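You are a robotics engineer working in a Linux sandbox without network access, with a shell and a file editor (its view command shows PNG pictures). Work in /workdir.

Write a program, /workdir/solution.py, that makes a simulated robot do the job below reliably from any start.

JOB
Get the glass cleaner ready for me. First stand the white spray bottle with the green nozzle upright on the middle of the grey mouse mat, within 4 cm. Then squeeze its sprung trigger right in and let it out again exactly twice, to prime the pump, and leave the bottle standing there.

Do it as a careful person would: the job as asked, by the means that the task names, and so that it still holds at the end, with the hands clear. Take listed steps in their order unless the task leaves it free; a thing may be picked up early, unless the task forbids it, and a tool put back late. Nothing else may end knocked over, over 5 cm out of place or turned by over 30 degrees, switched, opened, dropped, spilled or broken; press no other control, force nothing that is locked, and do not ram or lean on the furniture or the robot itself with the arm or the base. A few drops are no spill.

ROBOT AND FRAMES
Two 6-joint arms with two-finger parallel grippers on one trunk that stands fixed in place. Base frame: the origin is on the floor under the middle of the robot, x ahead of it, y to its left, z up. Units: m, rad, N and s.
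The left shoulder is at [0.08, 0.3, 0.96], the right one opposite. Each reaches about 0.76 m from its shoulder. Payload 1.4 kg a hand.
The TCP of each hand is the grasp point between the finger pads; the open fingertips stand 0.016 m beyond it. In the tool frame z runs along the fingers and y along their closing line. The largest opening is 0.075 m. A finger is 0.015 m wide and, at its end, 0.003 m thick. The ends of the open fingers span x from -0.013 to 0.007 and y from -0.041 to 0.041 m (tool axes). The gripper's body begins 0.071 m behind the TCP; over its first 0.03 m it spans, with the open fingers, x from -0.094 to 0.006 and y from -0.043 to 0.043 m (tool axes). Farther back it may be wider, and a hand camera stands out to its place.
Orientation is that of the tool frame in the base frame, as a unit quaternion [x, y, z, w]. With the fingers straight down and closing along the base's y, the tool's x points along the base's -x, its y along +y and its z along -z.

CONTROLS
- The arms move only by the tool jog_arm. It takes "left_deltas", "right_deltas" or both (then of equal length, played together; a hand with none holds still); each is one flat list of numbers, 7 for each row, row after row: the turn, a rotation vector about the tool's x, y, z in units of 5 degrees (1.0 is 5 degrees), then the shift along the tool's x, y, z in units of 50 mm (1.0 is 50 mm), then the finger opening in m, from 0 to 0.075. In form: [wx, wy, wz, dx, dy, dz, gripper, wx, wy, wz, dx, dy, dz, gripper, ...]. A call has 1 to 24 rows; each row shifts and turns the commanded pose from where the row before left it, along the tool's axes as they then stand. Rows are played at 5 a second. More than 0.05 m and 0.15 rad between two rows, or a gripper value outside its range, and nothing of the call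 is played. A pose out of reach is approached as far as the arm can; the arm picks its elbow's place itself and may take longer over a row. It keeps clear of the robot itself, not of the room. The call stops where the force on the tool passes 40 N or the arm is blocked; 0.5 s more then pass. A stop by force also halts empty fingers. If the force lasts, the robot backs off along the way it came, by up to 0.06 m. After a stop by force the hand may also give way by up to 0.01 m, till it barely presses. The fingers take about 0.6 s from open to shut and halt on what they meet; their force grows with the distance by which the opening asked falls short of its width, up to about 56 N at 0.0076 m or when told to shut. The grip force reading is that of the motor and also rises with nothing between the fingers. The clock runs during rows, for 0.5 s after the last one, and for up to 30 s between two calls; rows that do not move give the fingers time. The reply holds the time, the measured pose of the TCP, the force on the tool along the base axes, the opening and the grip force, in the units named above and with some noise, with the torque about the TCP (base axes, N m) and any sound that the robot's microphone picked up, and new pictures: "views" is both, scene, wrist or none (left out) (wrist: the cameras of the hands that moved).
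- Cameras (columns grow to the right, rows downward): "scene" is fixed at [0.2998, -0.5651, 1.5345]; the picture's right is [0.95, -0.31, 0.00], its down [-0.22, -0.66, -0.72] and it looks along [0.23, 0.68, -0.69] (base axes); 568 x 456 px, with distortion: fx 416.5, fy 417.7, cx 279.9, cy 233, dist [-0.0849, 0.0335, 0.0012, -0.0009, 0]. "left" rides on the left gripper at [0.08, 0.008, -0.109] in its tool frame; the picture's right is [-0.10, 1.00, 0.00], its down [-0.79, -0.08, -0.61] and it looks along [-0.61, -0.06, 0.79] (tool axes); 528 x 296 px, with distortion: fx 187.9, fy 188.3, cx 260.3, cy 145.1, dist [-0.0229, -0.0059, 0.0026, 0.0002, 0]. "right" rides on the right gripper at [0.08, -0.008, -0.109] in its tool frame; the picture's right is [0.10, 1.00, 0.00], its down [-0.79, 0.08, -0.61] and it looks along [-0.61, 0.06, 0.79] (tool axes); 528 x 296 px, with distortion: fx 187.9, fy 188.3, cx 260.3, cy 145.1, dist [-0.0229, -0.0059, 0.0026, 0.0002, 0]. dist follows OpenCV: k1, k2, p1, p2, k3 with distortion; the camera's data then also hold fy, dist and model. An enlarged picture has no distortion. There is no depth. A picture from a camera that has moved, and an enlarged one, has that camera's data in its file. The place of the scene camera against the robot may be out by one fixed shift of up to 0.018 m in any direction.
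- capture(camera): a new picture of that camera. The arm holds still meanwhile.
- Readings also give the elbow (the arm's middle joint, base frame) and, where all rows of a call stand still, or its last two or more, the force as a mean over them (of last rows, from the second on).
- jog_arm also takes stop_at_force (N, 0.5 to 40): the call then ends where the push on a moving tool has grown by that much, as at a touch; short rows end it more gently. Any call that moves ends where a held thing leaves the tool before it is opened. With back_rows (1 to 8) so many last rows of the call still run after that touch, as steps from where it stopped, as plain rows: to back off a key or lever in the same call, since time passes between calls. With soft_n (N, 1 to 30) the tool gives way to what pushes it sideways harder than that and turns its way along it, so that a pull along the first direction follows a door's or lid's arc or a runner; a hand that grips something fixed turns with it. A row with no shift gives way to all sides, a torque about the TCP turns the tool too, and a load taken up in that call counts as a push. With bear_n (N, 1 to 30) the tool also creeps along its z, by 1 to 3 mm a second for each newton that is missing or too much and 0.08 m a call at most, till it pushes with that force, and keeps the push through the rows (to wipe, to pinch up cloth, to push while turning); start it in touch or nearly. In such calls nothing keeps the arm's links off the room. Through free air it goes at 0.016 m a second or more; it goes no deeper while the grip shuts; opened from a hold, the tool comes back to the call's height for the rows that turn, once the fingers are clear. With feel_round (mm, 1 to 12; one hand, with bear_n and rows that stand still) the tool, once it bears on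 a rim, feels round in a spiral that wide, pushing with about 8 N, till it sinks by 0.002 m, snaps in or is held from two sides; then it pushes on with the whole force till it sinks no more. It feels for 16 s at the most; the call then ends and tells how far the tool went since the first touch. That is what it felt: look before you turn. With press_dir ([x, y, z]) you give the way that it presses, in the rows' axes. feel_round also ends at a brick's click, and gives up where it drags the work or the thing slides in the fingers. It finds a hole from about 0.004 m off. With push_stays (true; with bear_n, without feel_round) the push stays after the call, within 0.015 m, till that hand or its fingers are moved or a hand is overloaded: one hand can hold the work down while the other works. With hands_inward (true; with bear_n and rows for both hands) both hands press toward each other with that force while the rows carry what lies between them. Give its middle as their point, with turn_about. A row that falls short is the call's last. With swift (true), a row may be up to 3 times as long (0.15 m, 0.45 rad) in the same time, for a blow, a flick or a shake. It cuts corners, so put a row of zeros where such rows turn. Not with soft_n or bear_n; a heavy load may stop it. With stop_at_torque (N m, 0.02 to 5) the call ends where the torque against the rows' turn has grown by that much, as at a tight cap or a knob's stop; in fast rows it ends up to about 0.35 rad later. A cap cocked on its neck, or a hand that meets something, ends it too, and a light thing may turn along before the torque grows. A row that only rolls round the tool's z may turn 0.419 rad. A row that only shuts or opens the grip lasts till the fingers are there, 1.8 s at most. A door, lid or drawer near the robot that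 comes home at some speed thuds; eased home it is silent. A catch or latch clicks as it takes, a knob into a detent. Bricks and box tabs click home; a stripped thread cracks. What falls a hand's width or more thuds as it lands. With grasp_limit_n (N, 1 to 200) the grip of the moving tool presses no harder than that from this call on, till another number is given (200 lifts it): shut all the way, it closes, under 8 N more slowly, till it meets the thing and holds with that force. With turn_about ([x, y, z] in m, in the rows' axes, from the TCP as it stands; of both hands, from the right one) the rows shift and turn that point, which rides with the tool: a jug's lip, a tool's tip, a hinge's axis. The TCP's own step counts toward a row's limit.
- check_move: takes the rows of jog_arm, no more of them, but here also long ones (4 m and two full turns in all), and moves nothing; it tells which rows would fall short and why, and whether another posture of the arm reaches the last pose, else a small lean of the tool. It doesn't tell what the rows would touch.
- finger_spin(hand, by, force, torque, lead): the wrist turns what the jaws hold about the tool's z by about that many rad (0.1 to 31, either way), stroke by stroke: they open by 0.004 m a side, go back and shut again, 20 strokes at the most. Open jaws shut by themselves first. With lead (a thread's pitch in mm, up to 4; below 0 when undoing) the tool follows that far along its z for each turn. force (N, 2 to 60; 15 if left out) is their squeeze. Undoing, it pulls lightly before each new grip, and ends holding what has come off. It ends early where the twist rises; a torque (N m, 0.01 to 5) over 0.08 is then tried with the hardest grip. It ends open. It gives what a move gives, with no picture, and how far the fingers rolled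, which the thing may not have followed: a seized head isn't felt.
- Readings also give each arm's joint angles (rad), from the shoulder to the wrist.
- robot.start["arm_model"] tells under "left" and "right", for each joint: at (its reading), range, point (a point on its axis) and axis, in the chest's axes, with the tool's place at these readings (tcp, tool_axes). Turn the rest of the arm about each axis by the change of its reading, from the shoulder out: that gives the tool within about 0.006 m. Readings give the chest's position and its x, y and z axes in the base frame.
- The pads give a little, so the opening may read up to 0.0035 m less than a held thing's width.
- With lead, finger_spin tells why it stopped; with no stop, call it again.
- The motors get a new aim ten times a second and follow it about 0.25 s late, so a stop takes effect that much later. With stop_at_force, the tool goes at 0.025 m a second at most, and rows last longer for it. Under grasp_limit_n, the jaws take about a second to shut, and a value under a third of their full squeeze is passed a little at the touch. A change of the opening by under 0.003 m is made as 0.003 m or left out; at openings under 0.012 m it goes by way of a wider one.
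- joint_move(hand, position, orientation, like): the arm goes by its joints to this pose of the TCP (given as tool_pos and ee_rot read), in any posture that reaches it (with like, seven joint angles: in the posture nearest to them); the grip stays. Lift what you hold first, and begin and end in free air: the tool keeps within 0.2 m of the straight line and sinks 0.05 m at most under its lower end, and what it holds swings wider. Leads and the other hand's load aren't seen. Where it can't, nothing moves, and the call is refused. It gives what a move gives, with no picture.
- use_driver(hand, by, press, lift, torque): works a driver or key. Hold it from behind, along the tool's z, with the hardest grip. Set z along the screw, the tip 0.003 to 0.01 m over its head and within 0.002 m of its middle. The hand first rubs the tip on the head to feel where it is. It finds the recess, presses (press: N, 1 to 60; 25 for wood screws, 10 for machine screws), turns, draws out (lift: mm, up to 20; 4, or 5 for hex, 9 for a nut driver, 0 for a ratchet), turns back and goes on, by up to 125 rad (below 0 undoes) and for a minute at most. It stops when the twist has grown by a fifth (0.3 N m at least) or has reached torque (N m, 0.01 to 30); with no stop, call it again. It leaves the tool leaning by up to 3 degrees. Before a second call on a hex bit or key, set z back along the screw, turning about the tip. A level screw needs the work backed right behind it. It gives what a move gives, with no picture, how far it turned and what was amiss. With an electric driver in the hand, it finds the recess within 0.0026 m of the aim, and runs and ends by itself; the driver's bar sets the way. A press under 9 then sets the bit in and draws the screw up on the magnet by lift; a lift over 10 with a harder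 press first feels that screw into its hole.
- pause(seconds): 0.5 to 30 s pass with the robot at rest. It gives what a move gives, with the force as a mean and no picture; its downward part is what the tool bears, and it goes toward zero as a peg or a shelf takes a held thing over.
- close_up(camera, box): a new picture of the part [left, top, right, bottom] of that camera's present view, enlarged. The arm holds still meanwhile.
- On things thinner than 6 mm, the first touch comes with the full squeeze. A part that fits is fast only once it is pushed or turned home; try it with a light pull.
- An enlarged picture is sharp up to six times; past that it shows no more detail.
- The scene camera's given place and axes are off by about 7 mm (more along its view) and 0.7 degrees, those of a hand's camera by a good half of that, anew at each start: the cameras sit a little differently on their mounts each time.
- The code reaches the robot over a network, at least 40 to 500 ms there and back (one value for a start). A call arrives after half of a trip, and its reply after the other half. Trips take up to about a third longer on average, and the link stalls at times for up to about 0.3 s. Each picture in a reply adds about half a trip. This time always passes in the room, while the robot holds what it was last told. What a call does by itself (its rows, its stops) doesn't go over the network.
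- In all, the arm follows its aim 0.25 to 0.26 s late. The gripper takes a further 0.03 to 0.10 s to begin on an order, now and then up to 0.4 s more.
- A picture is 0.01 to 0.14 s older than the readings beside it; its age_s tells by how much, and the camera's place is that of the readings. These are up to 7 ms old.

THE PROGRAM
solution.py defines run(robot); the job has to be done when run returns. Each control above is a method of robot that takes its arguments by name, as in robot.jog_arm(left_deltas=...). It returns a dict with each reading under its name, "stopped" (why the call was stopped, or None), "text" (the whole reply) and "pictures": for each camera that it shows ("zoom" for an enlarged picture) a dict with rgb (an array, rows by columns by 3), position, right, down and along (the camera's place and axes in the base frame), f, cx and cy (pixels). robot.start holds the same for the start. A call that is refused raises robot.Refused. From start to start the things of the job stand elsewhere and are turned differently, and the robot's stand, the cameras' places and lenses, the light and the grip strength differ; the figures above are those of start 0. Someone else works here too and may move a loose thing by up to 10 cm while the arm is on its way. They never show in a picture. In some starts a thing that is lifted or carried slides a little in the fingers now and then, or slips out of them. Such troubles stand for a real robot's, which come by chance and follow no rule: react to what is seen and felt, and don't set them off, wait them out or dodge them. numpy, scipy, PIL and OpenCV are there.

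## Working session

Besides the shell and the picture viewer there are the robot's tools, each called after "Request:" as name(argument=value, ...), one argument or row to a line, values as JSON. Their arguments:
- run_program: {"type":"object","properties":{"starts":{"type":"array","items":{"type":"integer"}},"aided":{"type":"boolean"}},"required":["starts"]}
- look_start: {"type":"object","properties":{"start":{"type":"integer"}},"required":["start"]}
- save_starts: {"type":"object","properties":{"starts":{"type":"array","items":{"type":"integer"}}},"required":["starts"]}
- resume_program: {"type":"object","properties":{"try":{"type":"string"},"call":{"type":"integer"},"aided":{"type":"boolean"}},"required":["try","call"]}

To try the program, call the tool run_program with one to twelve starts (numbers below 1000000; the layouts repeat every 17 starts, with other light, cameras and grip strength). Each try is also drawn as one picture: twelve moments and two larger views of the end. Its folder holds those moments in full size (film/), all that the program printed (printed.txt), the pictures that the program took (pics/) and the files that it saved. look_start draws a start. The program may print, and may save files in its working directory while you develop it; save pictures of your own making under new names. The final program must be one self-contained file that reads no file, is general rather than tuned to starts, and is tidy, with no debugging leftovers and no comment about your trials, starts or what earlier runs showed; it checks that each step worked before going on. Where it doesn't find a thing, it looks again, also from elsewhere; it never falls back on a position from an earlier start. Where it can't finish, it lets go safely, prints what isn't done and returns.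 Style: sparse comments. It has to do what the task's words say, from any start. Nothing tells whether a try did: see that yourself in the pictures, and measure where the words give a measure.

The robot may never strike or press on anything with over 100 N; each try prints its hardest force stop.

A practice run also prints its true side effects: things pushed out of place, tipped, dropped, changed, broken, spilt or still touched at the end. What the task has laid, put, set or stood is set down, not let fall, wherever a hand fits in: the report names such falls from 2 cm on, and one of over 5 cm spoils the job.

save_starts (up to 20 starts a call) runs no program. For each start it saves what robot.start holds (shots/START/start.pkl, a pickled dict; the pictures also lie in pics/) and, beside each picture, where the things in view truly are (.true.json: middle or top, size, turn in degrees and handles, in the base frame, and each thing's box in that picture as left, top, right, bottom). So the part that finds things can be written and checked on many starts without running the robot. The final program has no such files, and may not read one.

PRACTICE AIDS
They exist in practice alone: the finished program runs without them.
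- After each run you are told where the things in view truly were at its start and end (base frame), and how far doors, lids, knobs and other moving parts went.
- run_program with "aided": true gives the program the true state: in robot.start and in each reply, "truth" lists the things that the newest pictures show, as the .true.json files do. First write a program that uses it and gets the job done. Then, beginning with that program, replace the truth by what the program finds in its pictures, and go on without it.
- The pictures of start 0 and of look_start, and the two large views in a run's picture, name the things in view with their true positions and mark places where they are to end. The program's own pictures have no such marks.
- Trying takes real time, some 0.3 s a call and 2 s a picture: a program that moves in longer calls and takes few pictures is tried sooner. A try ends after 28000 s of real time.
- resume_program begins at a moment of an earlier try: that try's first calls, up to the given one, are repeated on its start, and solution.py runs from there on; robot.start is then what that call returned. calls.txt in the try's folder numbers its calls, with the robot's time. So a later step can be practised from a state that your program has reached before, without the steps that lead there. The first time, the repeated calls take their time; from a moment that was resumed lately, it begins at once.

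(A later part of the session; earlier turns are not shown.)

Request:
run_program(
  starts=[100,101,102,103,104,105],
  aided=false,
)

```text
start 100: the program ran to its end; ended at 131 s after 49 calls; force stops 0; side effects: none; picture: runs/030_start100/film.png
truly, at the start (base frame, m): spray bottle middle [0.742, -0.036, 0.935], turned -105.0 degrees; mouse mat middle [0.547, 0.118, 0.802], turned -98.0 degrees; spray bottle trigger middle [0.751, 0.0, 1.025], turned to -0.0 degrees (shut 0.0, open 20.0); yellow order book cover middle [0.701, 0.151, 0.63], turned to -0.0 degrees (shut 0.0, open 185.0); yellow order book middle [0.697, 0.15, 0.625], turned -6.0 degrees; mobile phone middle [0.8, 0.158, 0.805], turned -115.0 degrees; dial middle [0.83, 0.39, 0.848], turned to 0.0 degrees (shut 0.0, open 355.0); timer middle [0.83, 0.39, 0.817], turned -100.0 degrees
truly, at the end (base frame, m): spray bottle middle [0.544, 0.1, 0.938], turned -62.0 degrees; mouse mat middle [0.547, 0.118, 0.802], turned -98.0 degrees; spray bottle trigger middle [0.526, 0.132, 1.029], turned to -0.0 degrees (shut 0.0, open 20.0)
truly, parts that move: spray bottle trigger turns from 0 (shut) to 20 (open) degrees: -0 at the start, -0 to 20 on the way, -0 at the end; yellow order book cover turns from 0 (shut) to 185 (open) degrees: -0 at the start, -0 to -0 on the way, -0 at the end; dial turns from 0 (shut) to 355 (open) degrees: 0 at the start, 0 to 0 on the way, 0 at the end; red hardback notebook cover turns from 0 (shut) to 185 (open) degrees: -0 at the start, -0 to -0 on the way, -0 at the end; lilac notebook cover turns from 0 (shut) to 180 (open) degrees: 0 at the start, 0 to 0 on the way, 0 at the end; white notebook cover turns from 0 (shut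) to 180 (open) degrees: 0 at the start, 0 to 0 on the way, 0 at the end; black hardback notebook cover turns from 0 (shut) to 185 (open) degrees: -0 at the start, -0 to -0 on the way, -0 at the end; maroon notebook cover turns from 0 (shut) to 180 (open) degrees: 0 at the start, 0 to 0 on the way, 0 at the end
Done: the bottle stands on the middle of the mat and its pump is primed.

start 101: the program ran to its end; ended at 133 s after 49 calls; force stops 0; side effects: none; picture: runs/030_start101/film.png
truly, at the start (base frame, m): spray bottle middle [0.691, -0.103, 0.935], turned 164.0 degrees; mouse mat middle [0.498, 0.167, 0.802], turned -120.0 degrees; spray bottle trigger middle [0.727, -0.113, 1.025], turned to -0.0 degrees (shut 0.0, open 20.0); dial middle [0.78, 0.34, 0.848], turned to 0.0 degrees (shut 0.0, open 355.0); timer middle [0.78, 0.34, 0.817], turned -100.0 degrees; mobile phone middle [0.75, 0.108, 0.805], turned -115.0 degrees; yellow order book cover middle [0.651, 0.101, 0.63], turned to -0.0 degrees (shut 0.0, open 185.0); yellow order book middle [0.647, 0.1, 0.625], turned -6.0 degrees
truly, at the end (base frame, m): spray bottle middle [0.508, 0.161, 0.938], turned 156.0 degrees; mouse mat middle [0.498, 0.167, 0.802], turned -120.0 degrees; spray bottle trigger middle [0.541, 0.147, 1.029], turned to -0.0 degrees (shut 0.0, open 20.0); keyboard middle [0.65, 0.665, 0.813], turned -88.0 degrees
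truly, parts that move: spray bottle trigger turns from 0 (shut) to 20 (open) degrees: -0 at the start, -0 to 20 on the way, -0 at the end; dial turns from 0 (shut) to 355 (open) degrees: 0 at the start, 0 to 0 on the way, 0 at the end; yellow order book cover turns from 0 (shut) to 185 (open) degrees: -0 at the start, -0 to -0 on the way, -0 at the end; red hardback notebook cover turns from 0 (shut) to 185 (open) degrees: -0 at the start, -0 to -0 on the way, -0 at the end; maroon notebook cover turns from 0 (shut) to 180 (open) degrees: 0 at the start, 0 to 0 on the way, 0 at the end; lilac notebook cover turns from 0 (shut) to 180 (open) degrees: 0 at the start, 0 to 0 on the way, 0 at the end; white notebook cover turns from 0 (shut) to 180 (open) degrees: 0 at the start, 0 to 0 on the way, 0 at the end; tablet cover turns from 0 (shut) to 180 (open) degrees: -0 at the start, -0 to -0 on the way, -0 at the end
Done: the bottle stands on the middle of the mat and its pump is primed.

start 102: the program ran to its end; ended at 137 s after 49 calls; force stops 0; side effects: none; picture: runs/030_start102/film.png
truly, at the start (base frame, m): spray bottle middle [0.736, 0.059, 0.935], turned 117.0 degrees; mouse mat middle [0.511, 0.288, 0.802], turned -109.0 degrees; spray bottle trigger middle [0.753, 0.026, 1.025], turned to -0.0 degrees (shut 0.0, open 20.0); yellow order book cover middle [0.651, 0.251, 0.63], turned to -0.0 degrees (shut 0.0, open 185.0); mobile phone middle [0.75, 0.258, 0.805], turned -115.0 degrees; yellow order book middle [0.647, 0.25, 0.625], turned -6.0 degrees; dial middle [0.78, 0.49, 0.848], turned to 0.0 degrees (shut 0.0, open 355.0); timer middle [0.78, 0.49, 0.817], turned -100.0 degrees
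truly, at the end (base frame, m): spray bottle middle [0.524, 0.283, 0.938], turned 139.0 degrees; mouse mat middle [0.511, 0.288, 0.802], turned -109.0 degrees; spray bottle trigger middle [0.552, 0.259, 1.029], turned to -0.0 degrees (shut 0.0, open 20.0)
truly, parts that move: spray bottle trigger turns from 0 (shut) to 20 (open) degrees: -0 at the start, -0 to 20 on the way, -0 at the end; yellow order book cover turns from 0 (shut) to 185 (open) degrees: -0 at the start, -0 to -0 on the way, -0 at the end; dial turns from 0 (shut) to 355 (open) degrees: 0 at the start, 0 to 0 on the way, 0 at the end; black hardback notebook cover turns from 0 (shut) to 185 (open) degrees: -0 at the start, -0 to -0 on the way, -0 at the end; small brown notebook cover turns from 0 (shut) to 180 (open) degrees: -0 at the start, -0 to -0 on the way, -0 at the end; pink exercise book cover turns from 0 (shut) to 185 (open) degrees: -0 at the start, -0 to -0 on the way, -0 at the end; red diary cover turns from 0 (shut) to 185 (open) degrees: -0 at the start, -0 to -0 on the way, -0 at the end; white notebook cover turns from 0 (shut) to 180 (open) degrees: 0 at the start, 0 to 0 on the way, 0 at the end
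Done: the bottle stands on the middle of the mat and its pump is primed.

start 103: the program ran to its end; ended at 122 s after 49 calls; force stops 0; side effects: none; picture: runs/030_start103/film.png
truly, at the start (base frame, m): spray bottle middle [0.654, -0.092, 0.935], turned 174.0 degrees; mouse mat middle [0.502, 0.199, 0.802], turned 88.0 degrees; spray bottle trigger middle [0.691, -0.096, 1.025], turned to -0.0 degrees (shut 0.0, open 20.0); dial middle [0.78, 0.34, 0.848], turned to 0.0 degrees (shut 0.0, open 355.0); timer middle [0.78, 0.34, 0.817], turned -100.0 degrees; mobile phone middle [0.75, 0.108, 0.805], turned -115.0 degrees; yellow order book cover middle [0.651, 0.101, 0.63], turned to -0.0 degrees (shut 0.0, open 185.0); yellow order book middle [0.647, 0.1, 0.625], turned -6.0 degrees
truly, at the end (base frame, m): spray bottle middle [0.501, 0.19, 0.938], turned 150.0 degrees; mouse mat middle [0.502, 0.199, 0.802], turned 88.0 degrees; spray bottle trigger middle [0.533, 0.171, 1.029], turned to -0.0 degrees (shut 0.0, open 20.0)
truly, parts that move: spray bottle trigger turns from 0 (shut) to 20 (open) degrees: -0 at the start, -0 to 20 on the way, -0 at the end; dial turns from 0 (shut) to 355 (open) degrees: 0 at the start, 0 to 0 on the way, 0 at the end; yellow order book cover turns from 0 (shut) to 185 (open) degrees: -0 at the start, -0 to -0 on the way, -0 at the end; red hardback notebook cover turns from 0 (shut) to 185 (open) degrees: -0 at the start, -0 to -0 on the way, -0 at the end; lilac notebook cover turns from 0 (shut) to 180 (open) degrees: 0 at the start, 0 to 0 on the way, 0 at the end; white notebook cover turns from 0 (shut) to 180 (open) degrees: 0 at the start, 0 to 0 on the way, 0 at the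 end; red diary cover turns from 0 (shut) to 185 (open) degrees: -0 at the start, -0 to -0 on the way, -0 at the end; pink exercise book cover turns from 0 (shut) to 185 (open) degrees: -0 at the start, -0 to -0 on the way, -0 at the end
Done: the bottle stands on the middle of the mat and its pump is primed.

start 104: the program ran to its end; ended at 129 s after 48 calls; force stops 0; side effects: none; picture: runs/030_start104/film.png
truly, at the start (base frame, m): spray bottle middle [0.71, -0.129, 0.935], turned 180.0 degrees; mouse mat middle [0.521, 0.106, 0.802], turned -97.0 degrees; spray bottle trigger middle [0.746, -0.129, 1.025], turned to -0.0 degrees (shut 0.0, open 20.0); dial middle [0.78, 0.34, 0.848], turned to 0.0 degrees (shut 0.0, open 355.0); timer middle [0.78, 0.34, 0.817], turned -100.0 degrees; mobile phone middle [0.75, 0.108, 0.805], turned -115.0 degrees; yellow order book cover middle [0.651, 0.101, 0.63], turned to -0.0 degrees (shut 0.0, open 185.0); yellow order book middle [0.647, 0.1, 0.625], turned -6.0 degrees
truly, at the end (base frame, m): spray bottle middle [0.514, 0.1, 0.938], turned 142.0 degrees; mouse mat middle [0.521, 0.106, 0.802], turned -97.0 degrees; spray bottle trigger middle [0.543, 0.077, 1.029], turned to -0.0 degrees (shut 0.0, open 20.0); keyboard middle [0.65, 0.665, 0.813], turned -88.0 degrees
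truly, parts that move: spray bottle trigger turns from 0 (shut) to 20 (open) degrees: -0 at the start, -0 to 20 on the way, -0 at the end; dial turns from 0 (shut) to 355 (open) degrees: 0 at the start, 0 to 0 on the way, 0 at the end; yellow order book cover turns from 0 (shut) to 185 (open) degrees: -0 at the start, -0 to -0 on the way, -0 at the end; red hardback notebook cover turns from 0 (shut) to 185 (open) degrees: -0 at the start, -0 to -0 on the way, -0 at the end; maroon notebook cover turns from 0 (shut) to 180 (open) degrees: 0 at the start, 0 to 0 on the way, 0 at the end; white notebook cover turns from 0 (shut) to 180 (open) degrees: 0 at the start, 0 to 0 on the way, 0 at the end; lilac notebook cover turns from 0 (shut) to 180 (open) degrees: 0 at the start, 0 to 0 on the way, 0 at the end; tablet cover turns from 0 (shut) to 180 (open) degrees: -0 at the start, -0 to -0 on the way, -0 at the end
Done: the bottle stands on the middle of the mat and its pump is primed.

start 105: the program ran to its end; ended at 146 s after 54 calls; force stops 0; side effects: none; picture: runs/030_start105/film.png
truly, at the start (base frame, m): spray bottle middle [0.692, -0.116, 0.935], turned -150.0 degrees; mouse mat middle [0.498, 0.096, 0.802], turned 105.0 degrees; spray bottle trigger middle [0.724, -0.097, 1.025], turned to -0.0 degrees (shut 0.0, open 20.0); dial middle [0.78, 0.34, 0.848], turned to 0.0 degrees (shut 0.0, open 355.0); timer middle [0.78, 0.34, 0.817], turned -100.0 degrees; mobile phone middle [0.75, 0.108, 0.805], turned -115.0 degrees; yellow order book cover middle [0.651, 0.101, 0.63], turned to -0.0 degrees (shut 0.0, open 185.0); yellow order book middle [0.647, 0.1, 0.625], turned -6.0 degrees
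truly, at the end (base frame, m): spray bottle middle [0.498, 0.096, 0.938], turned -108.0 degrees; mouse mat middle [0.498, 0.096, 0.802], turned 105.0 degrees; spray bottle trigger middle [0.51, 0.131, 1.029], turned to -0.0 degrees (shut 0.0, open 20.0)
truly, parts that move: spray bottle trigger turns from 0 (shut) to 20 (open) degrees: -0 at the start, -0 to 20 on the way, -0 at the end; dial turns from 0 (shut) to 355 (open) degrees: 0 at the start, 0 to 0 on the way, 0 at the end; yellow order book cover turns from 0 (shut) to 185 (open) degrees: -0 at the start, -0 to -0 on the way, -0 at the end; red hardback notebook cover turns from 0 (shut) to 185 (open) degrees: -0 at the start, -0 to -0 on the way, -0 at the end; maroon notebook cover turns from 0 (shut) to 180 (open) degrees: 0 at the start, 0 to 0 on the way, 0 at the end; white notebook cover turns from 0 (shut) to 180 (open) degrees: 0 at the start, 0 to 0 on the way, 0 at the end; lilac notebook cover turns from 0 (shut) to 180 (open) degrees: 0 at the start, 0 to 0 on the way, 0 at the end; tablet cover turns from 0 (shut) to 180 (open) degrees: -0 at the start, -0 to -0 on the way, -0 at the end
Done: the bottle stands on the middle of the mat and its pump is primed.
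```

View /workdir/runs/030_start100/film.png

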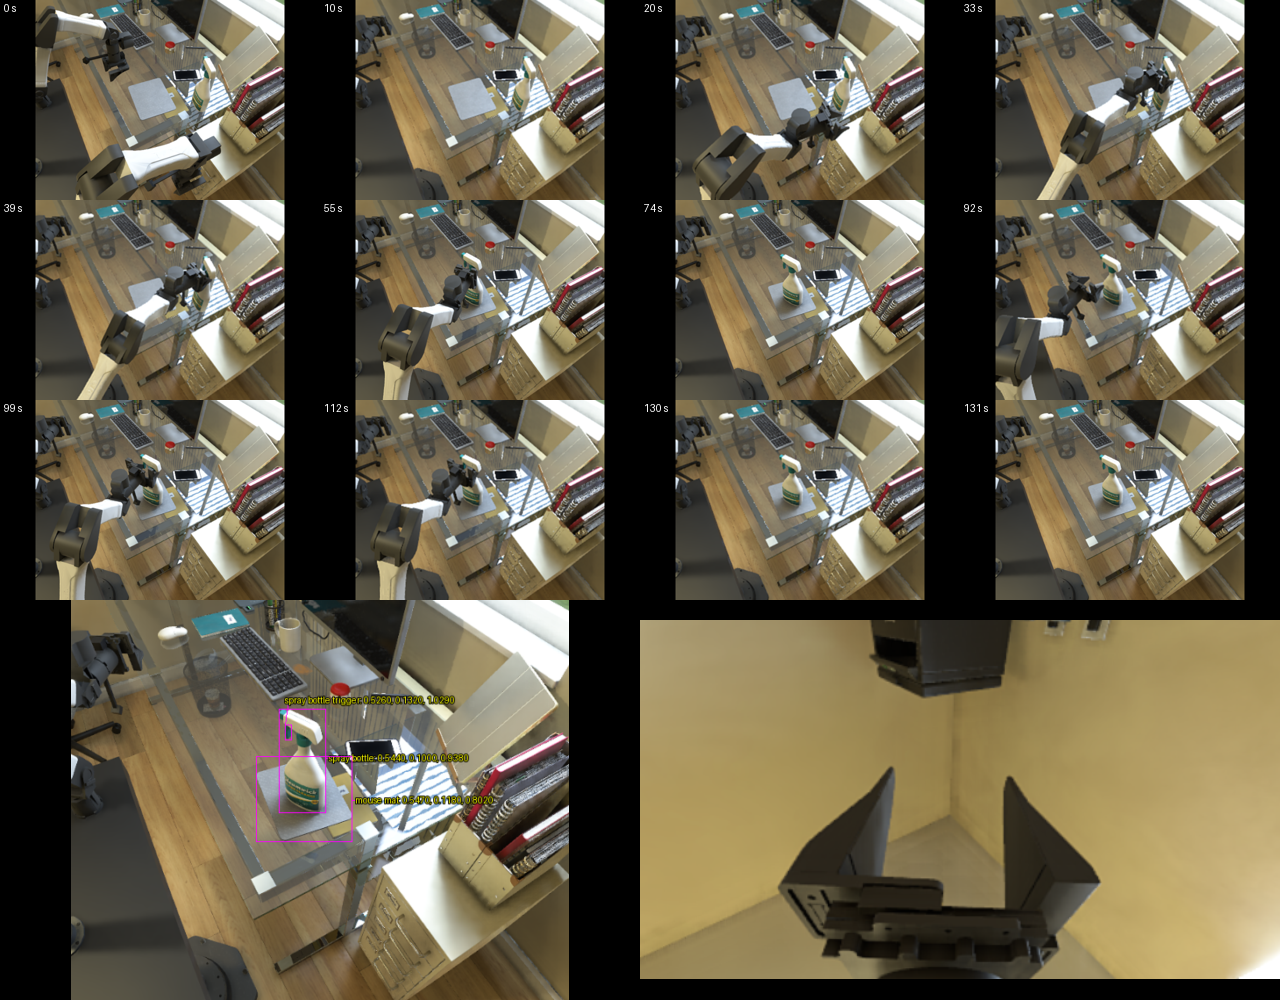

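```bash
cd /workdir && cat runs/030_start100/calls.txt | cut -c1-200 | head -60; ls runs/030_start100
```

```text
1 5.1 s jog_arm
2 10.2 s jog_arm
3 10.4 s capture
4 14.0 s close_up
5 19.7 s jog_arm
6 22.1 s jog_arm
7 22.3 s close_up
8 26.6 s jog_arm
9 26.8 s close_up
10 30.0 s jog_arm
11 30.1 s close_up
12 32.8 s jog_arm
13 33.0 s close_up
14 33.5 s capture
15 39.0 s jog_arm
16 39.1 s close_up
17 43.0 s jog_arm
18 48.5 s jog_arm
19 48.6 s close_up
20 52.0 s jog_arm
21 52.2 s close_up
22 54.7 s capture
23 61.0 s jog_arm
24 65.4 s jog_arm
25 71.0 s jog_arm
26 73.9 s jog_arm
27 74.0 s capture
28 83.8 s jog_arm
29 87.9 s jog_arm
30 88.0 s close_up
31 92.1 s jog_arm
32 92.3 s close_up
33 95.4 s jog_arm
34 95.5 s close_up
35 98.3 s jog_arm
36 98.5 s close_up
37 99.1 s capture
38 104.4 s jog_arm
39 106.7 s jog_arm
40 109.4 s jog_arm
41 109.5 s close_up
42 111.5 s jog_arm
43 113.8 s jog_arm
44 116.7 s jog_arm
45 116.8 s close_up
46 121.6 s jog_arm
47 127.1 s jog_arm
48 130.3 s jog_arm
49 130.5 s capture
calls.txt
film
film.png
pics
printed.txt
solution.py
```

Request:
run_program(
  starts=[106,107,108,109,110,111,112,113,114,115,116,117],
  aided=false,
)

```text
start 106: the program ran to its end; ended at 154 s after 54 calls; force stops 0; side effects: none; picture: runs/031_start106/film.png
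truly, at the start (base frame, m): spray bottle middle [0.627, -0.145, 0.935], turned 104.0 degrees; mouse mat middle [0.541, 0.181, 0.802], turned 24.0 degrees; spray bottle trigger middle [0.635, -0.181, 1.025], turned to -0.0 degrees (shut 0.0, open 20.0); dial middle [0.83, 0.29, 0.848], turned to 0.0 degrees (shut 0.0, open 355.0); timer middle [0.83, 0.29, 0.817], turned -100.0 degrees; keyboard middle [0.7, 0.615, 0.813], turned -88.0 degrees
truly, at the end (base frame, m): spray bottle middle [0.54, 0.168, 0.938], turned 120.0 degrees; mouse mat middle [0.541, 0.181, 0.802], turned 24.0 degrees; spray bottle trigger middle [0.558, 0.136, 1.029], turned to -0.0 degrees (shut 0.0, open 20.0); computer mouse middle [0.48, 0.95, 0.819], turned -90.0 degrees
truly, parts that move: spray bottle trigger turns from 0 (shut) to 20 (open) degrees: -0 at the start, -0 to 20 on the way, -0 at the end; dial turns from 0 (shut) to 355 (open) degrees: 0 at the start, 0 to 0 on the way, 0 at the end; red hardback notebook cover turns from 0 (shut) to 185 (open) degrees: -0 at the start, -0 to -0 on the way, -0 at the end; maroon notebook cover turns from 0 (shut) to 180 (open) degrees: 0 at the start, 0 to 0 on the way, 0 at the end; lilac notebook cover turns from 0 (shut) to 180 (open) degrees: 0 at the start, 0 to 0 on the way, 0 at the end; yellow order book cover turns from 0 (shut) to 185 (open) degrees: -0 at the start, -0 to -0 on the way, -0 at the end; white notebook cover turns from 0 (shut) to 180 (open) degrees: 0 at the start, 0 to 0 on the way, 0 at the end; tablet cover turns from 0 (shut) to 180 (open) degrees: -0 at the start, -0 to -0 on the way, -0 at the end
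Done: the bottle stands on the middle of the mat and its pump is primed.

start 107: the program ran to its end; ended at 124 s after 51 calls; force stops 0; side effects: none; picture: runs/031_start107/film.png
truly, at the start (base frame, m): spray bottle middle [0.692, -0.049, 0.935], turned 144.0 degrees; mouse mat middle [0.491, 0.174, 0.802], turned -107.0 degrees; spray bottle trigger middle [0.722, -0.071, 1.025], turned to -0.0 degrees (shut 0.0, open 20.0); mobile phone middle [0.75, 0.158, 0.805], turned -115.0 degrees; yellow order book cover middle [0.651, 0.151, 0.63], turned to -0.0 degrees (shut 0.0, open 185.0); yellow order book middle [0.647, 0.15, 0.625], turned -6.0 degrees; dial middle [0.78, 0.39, 0.848], turned to 0.0 degrees (shut 0.0, open 355.0); timer middle [0.78, 0.39, 0.817], turned -100.0 degrees
truly, at the end (base frame, m): spray bottle middle [0.494, 0.166, 0.938], turned 127.0 degrees; mouse mat middle [0.491, 0.174, 0.802], turned -107.0 degrees; spray bottle trigger middle [0.516, 0.137, 1.029], turned to -0.0 degrees (shut 0.0, open 20.0); keyboard middle [0.65, 0.715, 0.813], turned -88.0 degrees
truly, parts that move: spray bottle trigger turns from 0 (shut) to 20 (open) degrees: -0 at the start, -0 to 20 on the way, -0 at the end; yellow order book cover turns from 0 (shut) to 185 (open) degrees: -0 at the start, -0 to -0 on the way, -0 at the end; dial turns from 0 (shut) to 355 (open) degrees: 0 at the start, 0 to 0 on the way, 0 at the end; red hardback notebook cover turns from 0 (shut) to 185 (open) degrees: -0 at the start, -0 to -0 on the way, -0 at the end; lilac notebook cover turns from 0 (shut) to 180 (open) degrees: 0 at the start, 0 to 0 on the way, 0 at the end; white notebook cover turns from 0 (shut)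 to 180 (open) degrees: 0 at the start, 0 to 0 on the way, 0 at the end; red diary cover turns from 0 (shut) to 185 (open) degrees: -0 at the start, -0 to -0 on the way, -0 at the end; pink exercise book cover turns from 0 (shut) to 185 (open) degrees: -0 at the start, -0 to -0 on the way, -0 at the end
Done: the bottle stands on the middle of the mat and its pump is primed.

start 108: the program ran to its end; ended at 132 s after 55 calls; force stops 0; side effects: none; picture: runs/031_start108/film.png
truly, at the start (base frame, m): spray bottle middle [0.752, -0.185, 0.935], turned -86.0 degrees; mouse mat middle [0.444, -0.043, 0.802], turned 92.0 degrees; spray bottle trigger middle [0.75, -0.148, 1.025], turned to -0.0 degrees (shut 0.0, open 20.0); dial middle [0.73, 0.24, 0.848], turned to 0.0 degrees (shut 0.0, open 355.0); keyboard middle [0.6, 0.565, 0.813], turned -88.0 degrees; timer middle [0.73, 0.24, 0.817], turned -100.0 degrees; mobile phone middle [0.7, 0.008, 0.805], turned -115.0 degrees; top drawer middle [0.701, -0.406, 0.595], slid to 0.0 (shut 0.0, open 0.3); red hardback notebook middle [0.84, -0.328, 0.864], turned 0.0 degrees; yellow order book cover middle [0.601, 0.001, 0.63], turned to -0.0 degrees (shut 0.0, open 185.0); lilac notebook middle [0.841, -0.349, 0.85], turned -1.0 degrees; plastic folder middle [0.842, -0.303, 0.851], turned 0.0 degrees; maroon notebook middle [0.844, -0.311, 0.849], turned 0.0 degrees; yellow order book middle [0.597, 0.0, 0.625], turned -6.0 degrees; red hardback notebook cover middle [0.843, -0.334, 0.865], turned to -0.0 degrees (shut 0.0, open 185.0)
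truly, at the end (base frame, m): spray bottle middle [0.439, -0.042, 0.938], turned -85.0 degrees; mouse mat middle [0.444, -0.043, 0.802], turned 92.0 degrees; spray bottle trigger middle [0.436, -0.005, 1.029], turned to -0.0 degrees (shut 0.0, open 20.0); keyboard middle [0.6, 0.565, 0.813], turned -88.0 degrees
truly, parts that move: spray bottle trigger turns from 0 (shut) to 20 (open) degrees: -0 at the start, -0 to 20 on the way, -0 at the end; dial turns from 0 (shut) to 355 (open) degrees: 0 at the start, 0 to 0 on the way, 0 at the end; top drawer slides from 0 (shut) to 300 (open) mm: 0 at the start, 0 to 0 on the way, 0 at the end; yellow order book cover turns from 0 (shut) to 185 (open) degrees: -0 at the start, -0 to -0 on the way, -0 at the end; red hardback notebook cover turns from 0 (shut) to 185 (open) degrees: -0 at the start, -0 to -0 on the way, -0 at the end; maroon notebook cover turns from 0 (shut) to 180 (open) degrees: 0 at the start, 0 to 0 on the way, 0 at the end; lilac notebook cover turns from 0 (shut) to 180 (open) degrees: 0 at the start, 0 to 0 on the way, 0 at the end; white notebook cover turns from 0 (shut) to 180 (open) degrees: 0 at the start, 0 to 0 on the way, 0 at the end
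Done: the bottle stands on the middle of the mat and its pump is primed.

start 109: the program ran to its end; ended at 130 s after 48 calls; force stops 0; side effects: none; picture: runs/031_start109/film.png
truly, at the start (base frame, m): spray bottle middle [0.711, -0.118, 0.935], turned 155.0 degrees; mouse mat middle [0.496, 0.113, 0.802], turned 144.0 degrees; spray bottle trigger middle [0.745, -0.133, 1.025], turned to -0.0 degrees (shut 0.0, open 20.0); dial middle [0.78, 0.34, 0.848], turned to 0.0 degrees (shut 0.0, open 355.0); timer middle [0.78, 0.34, 0.817], turned -100.0 degrees; mobile phone middle [0.75, 0.108, 0.805], turned -115.0 degrees; yellow order book cover middle [0.651, 0.101, 0.63], turned to -0.0 degrees (shut 0.0, open 185.0); yellow order book middle [0.647, 0.1, 0.625], turned -6.0 degrees
truly, at the end (base frame, m): spray bottle middle [0.496, 0.105, 0.938], turned 139.0 degrees; mouse mat middle [0.496, 0.113, 0.802], turned 144.0 degrees; spray bottle trigger middle [0.523, 0.081, 1.029], turned to -0.0 degrees (shut 0.0, open 20.0); keyboard middle [0.65, 0.665, 0.813], turned -88.0 degrees
truly, parts that move: spray bottle trigger turns from 0 (shut) to 20 (open) degrees: -0 at the start, -0 to 20 on the way, -0 at the end; dial turns from 0 (shut) to 355 (open) degrees: 0 at the start, 0 to 0 on the way, 0 at the end; yellow order book cover turns from 0 (shut) to 185 (open) degrees: -0 at the start, -0 to -0 on the way, -0 at the end; red hardback notebook cover turns from 0 (shut) to 185 (open) degrees: -0 at the start, -0 to -0 on the way, -0 at the end; lilac notebook cover turns from 0 (shut) to 180 (open) degrees: 0 at the start, 0 to 0 on the way, 0 at the end; white notebook cover turns from 0 (shut) to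 180 (open) degrees: 0 at the start, 0 to 0 on the way, 0 at the end; red diary cover turns from 0 (shut) to 185 (open) degrees: -0 at the start, -0 to -0 on the way, -0 at the end; maroon notebook cover turns from 0 (shut) to 180 (open) degrees: 0 at the start, 0 to 0 on the way, 0 at the end
Done: the bottle stands on the middle of the mat and its pump is primed.

start 110: the program ran to its end; ended at 132 s after 55 calls; force stops 0; side effects: none; picture: runs/031_start110/film.png
truly, at the start (base frame, m): spray bottle middle [0.692, -0.104, 0.935], turned -112.0 degrees; mouse mat middle [0.519, 0.229, 0.802], turned -109.0 degrees; spray bottle trigger middle [0.706, -0.07, 1.025], turned to -0.0 degrees (shut 0.0, open 20.0); dial middle [0.78, 0.34, 0.848], turned to 0.0 degrees (shut 0.0, open 355.0); timer middle [0.78, 0.34, 0.817], turned -100.0 degrees; mobile phone middle [0.75, 0.108, 0.805], turned -115.0 degrees; yellow order book cover middle [0.651, 0.101, 0.63], turned to -0.0 degrees (shut 0.0, open 185.0); yellow order book middle [0.647, 0.1, 0.625], turned -6.0 degrees
truly, at the end (base frame, m): spray bottle middle [0.515, 0.227, 0.938], turned -50.0 degrees; mouse mat middle [0.519, 0.229, 0.802], turned -109.0 degrees; spray bottle trigger middle [0.491, 0.255, 1.029], turned to -0.0 degrees (shut 0.0, open 20.0); keyboard middle [0.65, 0.665, 0.813], turned -88.0 degrees
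truly, parts that move: spray bottle trigger turns from 0 (shut) to 20 (open) degrees: -0 at the start, -0 to 20 on the way, -0 at the end; dial turns from 0 (shut) to 355 (open) degrees: 0 at the start, 0 to 0 on the way, 0 at the end; yellow order book cover turns from 0 (shut) to 185 (open) degrees: -0 at the start, -0 to -0 on the way, -0 at the end; red hardback notebook cover turns from 0 (shut) to 185 (open) degrees: -0 at the start, -0 to -0 on the way, -0 at the end; white notebook cover turns from 0 (shut) to 180 (open) degrees: 0 at the start, 0 to 0 on the way, 0 at the end; maroon notebook cover turns from 0 (shut) to 180 (open) degrees: 0 at the start, 0 to 0 on the way, 0 at the end; tablet cover turns from 0 (shut) to 180 (open) degrees: -0 at the start, -0 to -0 on the way, -0 at the end; lilac notebook cover turns from 0 (shut) to 180 (open) degrees: 0 at the start, 0 to 0 on the way, 0 at the end
Done: the bottle stands on the middle of the mat and its pump is primed.

start 111: the program ran to its end; ended at 133 s after 49 calls; force stops 0; side effects: none; picture: runs/031_start111/film.png
truly, at the start (base frame, m): spray bottle middle [0.654, -0.14, 0.935], turned 74.0 degrees; mouse mat middle [0.54, 0.141, 0.802], turned -88.0 degrees; spray bottle trigger middle [0.645, -0.176, 1.025], turned to -0.0 degrees (shut 0.0, open 20.0); dial middle [0.78, 0.29, 0.848], turned to 0.0 degrees (shut 0.0, open 355.0); timer middle [0.78, 0.29, 0.817], turned -100.0 degrees; keyboard middle [0.65, 0.615, 0.813], turned -88.0 degrees; mobile phone middle [0.75, 0.058, 0.805], turned -115.0 degrees; yellow order book cover middle [0.651, 0.051, 0.63], turned to -0.0 degrees (shut 0.0, open 185.0); yellow order book middle [0.647, 0.05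, 0.625], turned -6.0 degrees
truly, at the end (base frame, m): spray bottle middle [0.54, 0.126, 0.938], turned 109.0 degrees; mouse mat middle [0.54, 0.141, 0.802], turned -88.0 degrees; spray bottle trigger middle [0.552, 0.091, 1.029], turned to -0.0 degrees (shut 0.0, open 20.0); computer mouse middle [0.43, 0.95, 0.819], turned -90.0 degrees; keyboard middle [0.65, 0.615, 0.813], turned -88.0 degrees
truly, parts that move: spray bottle trigger turns from 0 (shut) to 20 (open) degrees: -0 at the start, -0 to 20 on the way, -0 at the end; dial turns from 0 (shut) to 355 (open) degrees: 0 at the start, 0 to 0 on the way, 0 at the end; yellow order book cover turns from 0 (shut) to 185 (open) degrees: -0 at the start, -0 to -0 on the way, -0 at the end; red hardback notebook cover turns from 0 (shut) to 185 (open) degrees: -0 at the start, -0 to -0 on the way, -0 at the end; maroon notebook cover turns from 0 (shut) to 180 (open) degrees: 0 at the start, 0 to 0 on the way, 0 at the end; lilac notebook cover turns from 0 (shut) to 180 (open) degrees: 0 at the start, 0 to 0 on the way, 0 at the end; tablet cover turns from 0 (shut) to 180 (open) degrees: -0 at the start, -0 to -0 on the way, -0 at the end; white notebook cover turns from 0 (shut) to 180 (open) degrees: 0 at the start, 0 to 0 on the way, 0 at the end
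Done: the bottle stands on the middle of the mat and its pump is primed.

start 112: the program ran to its end; ended at 139 s after 55 calls; force stops 0; side effects: none; picture: runs/031_start112/film.png
truly, at the start (base frame, m): spray bottle middle [0.677, -0.077, 0.935], turned -103.0 degrees; mouse mat middle [0.554, 0.207, 0.802], turned 90.0 degrees; spray bottle trigger middle [0.685, -0.041, 1.025], turned to -0.0 degrees (shut 0.0, open 20.0); yellow order book cover middle [0.701, 0.151, 0.63], turned to -0.0 degrees (shut 0.0, open 185.0); yellow order book middle [0.697, 0.15, 0.625], turned -6.0 degrees; mobile phone middle [0.8, 0.158, 0.805], turned -115.0 degrees; dial middle [0.83, 0.39, 0.848], turned to 0.0 degrees (shut 0.0, open 355.0); timer middle [0.83, 0.39, 0.817], turned -100.0 degrees
truly, at the end (base frame, m): spray bottle middle [0.527, 0.209, 0.938], turned -49.0 degrees; mouse mat middle [0.554, 0.207, 0.802], turned 90.0 degrees; spray bottle trigger middle [0.503, 0.237, 1.029], turned to -0.0 degrees (shut 0.0, open 20.0)
truly, parts that move: spray bottle trigger turns from 0 (shut) to 20 (open) degrees: -0 at the start, -0 to 20 on the way, -0 at the end; yellow order book cover turns from 0 (shut) to 185 (open) degrees: -0 at the start, -0 to -0 on the way, -0 at the end; dial turns from 0 (shut) to 355 (open) degrees: 0 at the start, 0 to 0 on the way, 0 at the end; lilac notebook cover turns from 0 (shut) to 180 (open) degrees: 0 at the start, 0 to 0 on the way, 0 at the end; white notebook cover turns from 0 (shut) to 180 (open) degrees: 0 at the start, 0 to 0 on the way, 0 at the end; maroon notebook cover turns from 0 (shut) to 180 (open) degrees: 0 at the start, 0 to 0 on the way, 0 at the end; tablet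 cover turns from 0 (shut) to 180 (open) degrees: -0 at the start, -0 to -0 on the way, -0 at the end; top drawer slides from 0 (shut) to 300 (open) mm: 0 at the start, 0 to 0 on the way, 0 at the end
Done: the bottle stands on the middle of the mat and its pump is primed.

start 113: the program ran to its end; ended at 173 s after 72 calls; force stops 0; side effects: none; picture: runs/031_start113/film.png
truly, at the start (base frame, m): spray bottle middle [0.729, -0.046, 0.935], turned 89.0 degrees; mouse mat middle [0.58, 0.17, 0.802], turned -90.0 degrees; spray bottle trigger middle [0.728, -0.082, 1.025], turned to -0.0 degrees (shut 0.0, open 20.0); yellow order book cover middle [0.701, 0.151, 0.63], turned to -0.0 degrees (shut 0.0, open 185.0); yellow order book middle [0.697, 0.15, 0.625], turned -6.0 degrees; mobile phone middle [0.8, 0.158, 0.805], turned -115.0 degrees; dial middle [0.83, 0.39, 0.848], turned to 0.0 degrees (shut 0.0, open 355.0); timer middle [0.83, 0.39, 0.817], turned -100.0 degrees
truly, at the end (base frame, m): spray bottle middle [0.575, 0.157, 0.938], turned 115.0 degrees; mouse mat middle [0.58, 0.17, 0.802], turned -90.0 degrees; spray bottle trigger middle [0.591, 0.124, 1.029], turned to -0.0 degrees (shut 0.0, open 20.0)
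truly, parts that move: spray bottle trigger turns from 0 (shut) to 20 (open) degrees: -0 at the start, -0 to 20 on the way, -0 at the end; yellow order book cover turns from 0 (shut) to 185 (open) degrees: -0 at the start, -0 to -0 on the way, -0 at the end; dial turns from 0 (shut) to 355 (open) degrees: 0 at the start, 0 to 0 on the way, 0 at the end; red hardback notebook cover turns from 0 (shut) to 185 (open) degrees: -0 at the start, -0 to -0 on the way, -0 at the end; lilac notebook cover turns from 0 (shut) to 180 (open) degrees: 0 at the start, 0 to 0 on the way, 0 at the end; maroon notebook cover turns from 0 (shut) to 180 (open) degrees: 0 at the start, 0 to 0 on the way, 0 at the end; white notebook cover turns from 0 (shut) to 180 (open) degrees: 0 at the start, 0 to 0 on the way, 0 at the end; red diary cover turns from 0 (shut) to 185 (open) degrees: -0 at the start, -0 to -0 on the way, -0 at the end
Done: the bottle stands on the middle of the mat and its pump is primed.

start 114: the program ran to its end; ended at 135 s after 54 calls; force stops 0; side effects: none; picture: runs/031_start114/film.png
truly, at the start (base frame, m): spray bottle middle [0.694, -0.085, 0.935], turned 153.0 degrees; mouse mat middle [0.519, 0.141, 0.802], turned 97.0 degrees; spray bottle trigger middle [0.727, -0.102, 1.025], turned to -0.0 degrees (shut 0.0, open 20.0); dial middle [0.78, 0.34, 0.848], turned to 0.0 degrees (shut 0.0, open 355.0); timer middle [0.78, 0.34, 0.817], turned -100.0 degrees; mobile phone middle [0.75, 0.108, 0.805], turned -115.0 degrees; yellow order book cover middle [0.651, 0.101, 0.63], turned to -0.0 degrees (shut 0.0, open 185.0); yellow order book middle [0.647, 0.1, 0.625], turned -6.0 degrees
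truly, at the end (base frame, m): spray bottle middle [0.519, 0.129, 0.938], turned 129.0 degrees; mouse mat middle [0.519, 0.141, 0.802], turned 97.0 degrees; spray bottle trigger middle [0.542, 0.101, 1.029], turned to -0.0 degrees (shut 0.0, open 20.0); keyboard middle [0.65, 0.665, 0.813], turned -88.0 degrees
truly, parts that move: spray bottle trigger turns from 0 (shut) to 20 (open) degrees: -0 at the start, -0 to 20 on the way, -0 at the end; dial turns from 0 (shut) to 355 (open) degrees: 0 at the start, 0 to 0 on the way, 0 at the end; yellow order book cover turns from 0 (shut) to 185 (open) degrees: -0 at the start, -0 to -0 on the way, -0 at the end; red hardback notebook cover turns from 0 (shut) to 185 (open) degrees: -0 at the start, -0 to -0 on the way, -0 at the end; lilac notebook cover turns from 0 (shut) to 180 (open) degrees: 0 at the start, 0 to 0 on the way, 0 at the end; white notebook cover turns from 0 (shut) to 180 (open) degrees: 0 at the start, 0 to 0 on the way, 0 at the end; red diary cover turns from 0 (shut) to 185 (open) degrees: -0 at the start, -0 to -0 on the way, -0 at the end; pink exercise book cover turns from 0 (shut) to 185 (open) degrees: -0 at the start, -0 to -0 on the way, -0 at the end
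Done: the bottle stands on the middle of the mat and its pump is primed.

start 115: the program ran to its end; ended at 215 s after 73 calls; force stops 0; side effects: none; picture: runs/031_start115/film.png
truly, at the start (base frame, m): spray bottle middle [0.685, -0.082, 0.935], turned -170.0 degrees; mouse mat middle [0.491, 0.216, 0.802], turned 44.0 degrees; spray bottle trigger middle [0.722, -0.075, 1.025], turned to -0.0 degrees (shut 0.0, open 20.0); dial middle [0.78, 0.34, 0.848], turned to 0.0 degrees (shut 0.0, open 355.0); timer middle [0.78, 0.34, 0.817], turned -100.0 degrees; mobile phone middle [0.75, 0.108, 0.805], turned -115.0 degrees; yellow order book cover middle [0.651, 0.101, 0.63], turned to -0.0 degrees (shut 0.0, open 185.0); yellow order book middle [0.647, 0.1, 0.625], turned -6.0 degrees
truly, at the end (base frame, m): spray bottle middle [0.481, 0.207, 0.938], turned 122.0 degrees; mouse mat middle [0.491, 0.216, 0.802], turned 44.0 degrees; spray bottle trigger middle [0.501, 0.176, 1.029], turned to -0.0 degrees (shut 0.0, open 20.0); keyboard middle [0.65, 0.665, 0.813], turned -88.0 degrees
truly, parts that move: spray bottle trigger turns from 0 (shut) to 20 (open) degrees: -0 at the start, -0 to 20 on the way, -0 at the end; dial turns from 0 (shut) to 355 (open) degrees: 0 at the start, 0 to 0 on the way, 0 at the end; yellow order book cover turns from 0 (shut) to 185 (open) degrees: -0 at the start, -0 to -0 on the way, -0 at the end; red hardback notebook cover turns from 0 (shut) to 185 (open) degrees: -0 at the start, -0 to -0 on the way, -0 at the end; lilac notebook cover turns from 0 (shut) to 180 (open) degrees: 0 at the start, 0 to 0 on the way, 0 at the end; white notebook cover turns from 0 (shut) to 180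 (open) degrees: 0 at the start, 0 to 0 on the way, 0 at the end; red diary cover turns from 0 (shut) to 185 (open) degrees: -0 at the start, -0 to -0 on the way, -0 at the end; tablet cover turns from 0 (shut) to 180 (open) degrees: -0 at the start, -0 to -0 on the way, -0 at the end
Done: the bottle stands on the middle of the mat and its pump is primed.

start 116: the program ran to its end; ended at 142 s after 57 calls; force stops 0; side effects: none; picture: runs/031_start116/film.png
truly, at the start (base frame, m): spray bottle middle [0.752, -0.033, 0.935], turned -131.0 degrees; mouse mat middle [0.519, 0.232, 0.802], turned 79.0 degrees; spray bottle trigger middle [0.776, -0.005, 1.025], turned to -0.0 degrees (shut 0.0, open 20.0); mobile phone middle [0.75, 0.158, 0.805], turned -115.0 degrees; yellow order book cover middle [0.651, 0.151, 0.63], turned to -0.0 degrees (shut 0.0, open 185.0); dial middle [0.78, 0.39, 0.848], turned to 0.0 degrees (shut 0.0, open 355.0); yellow order book middle [0.647, 0.15, 0.625], turned -6.0 degrees; timer middle [0.78, 0.39, 0.817], turned -100.0 degrees
truly, at the end (base frame, m): spray bottle middle [0.517, 0.229, 0.938], turned -62.0 degrees; mouse mat middle [0.519, 0.232, 0.802], turned 79.0 degrees; spray bottle trigger middle [0.5, 0.261, 1.029], turned to -0.0 degrees (shut 0.0, open 20.0)
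truly, parts that move: spray bottle trigger turns from 0 (shut) to 20 (open) degrees: -0 at the start, -0 to 20 on the way, -0 at the end; yellow order book cover turns from 0 (shut) to 185 (open) degrees: -0 at the start, -0 to -0 on the way, -0 at the end; dial turns from 0 (shut) to 355 (open) degrees: 0 at the start, 0 to 0 on the way, 0 at the end; red hardback notebook cover turns from 0 (shut) to 185 (open) degrees: -0 at the start, -0 to -0 on the way, -0 at the end; lilac notebook cover turns from 0 (shut) to 180 (open) degrees: 0 at the start, 0 to 0 on the way, 0 at the end; white notebook cover turns from 0 (shut) to 180 (open) degrees: 0 at the start, 0 to 0 on the way, 0 at the end; red diary cover turns from 0 (shut) to 185 (open) degrees: -0 at the start, -0 to -0 on the way, -0 at the end; maroon notebook cover turns from 0 (shut) to 180 (open) degrees: 0 at the start, 0 to 0 on the way, 0 at the end
Done: the bottle stands on the middle of the mat and its pump is primed.

start 117: the program ran to its end; ended at 132 s after 50 calls; force stops 0; side effects: none; picture: runs/031_start117/film.png
truly, at the start (base frame, m): spray bottle middle [0.742, -0.036, 0.935], turned -106.0 degrees; mouse mat middle [0.547, 0.118, 0.802], turned -98.0 degrees; spray bottle trigger middle [0.751, 0.0, 1.025], turned to -0.0 degrees (shut 0.0, open 20.0); yellow order book cover middle [0.701, 0.151, 0.63], turned to -0.0 degrees (shut 0.0, open 185.0); yellow order book middle [0.697, 0.15, 0.625], turned -6.0 degrees; mobile phone middle [0.8, 0.158, 0.805], turned -115.0 degrees; dial middle [0.83, 0.39, 0.848], turned to 0.0 degrees (shut 0.0, open 355.0); timer middle [0.83, 0.39, 0.817], turned -100.0 degrees
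truly, at the end (base frame, m): spray bottle middle [0.534, 0.108, 0.938], turned -111.0 degrees; mouse mat middle [0.547, 0.118, 0.802], turned -98.0 degrees; spray bottle trigger middle [0.547, 0.143, 1.029], turned to -0.0 degrees (shut 0.0, open 20.0)
truly, parts that move: spray bottle trigger turns from 0 (shut) to 20 (open) degrees: -0 at the start, -0 to 20 on the way, -0 at the end; yellow order book cover turns from 0 (shut) to 185 (open) degrees: -0 at the start, -0 to -0 on the way, -0 at the end; dial turns from 0 (shut) to 355 (open) degrees: 0 at the start, 0 to 0 on the way, 0 at the end; red hardback notebook cover turns from 0 (shut) to 185 (open) degrees: -0 at the start, -0 to -0 on the way, -0 at the end; lilac notebook cover turns from 0 (shut) to 180 (open) degrees: 0 at the start, 0 to 0 on the way, 0 at the end; maroon notebook cover turns from 0 (shut) to 180 (open) degrees: 0 at the start, 0 to 0 on the way, 0 at the end; white notebook cover turns from 0 (shut) to 180 (open) degrees: 0 at the start, 0 to 0 on the way, 0 at the end; tablet cover turns from 0 (shut) to 180 (open) degrees: -0 at the start, -0 to -0 on the way, -0 at the end
Done: the bottle stands on the middle of the mat and its pump is primed.
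```

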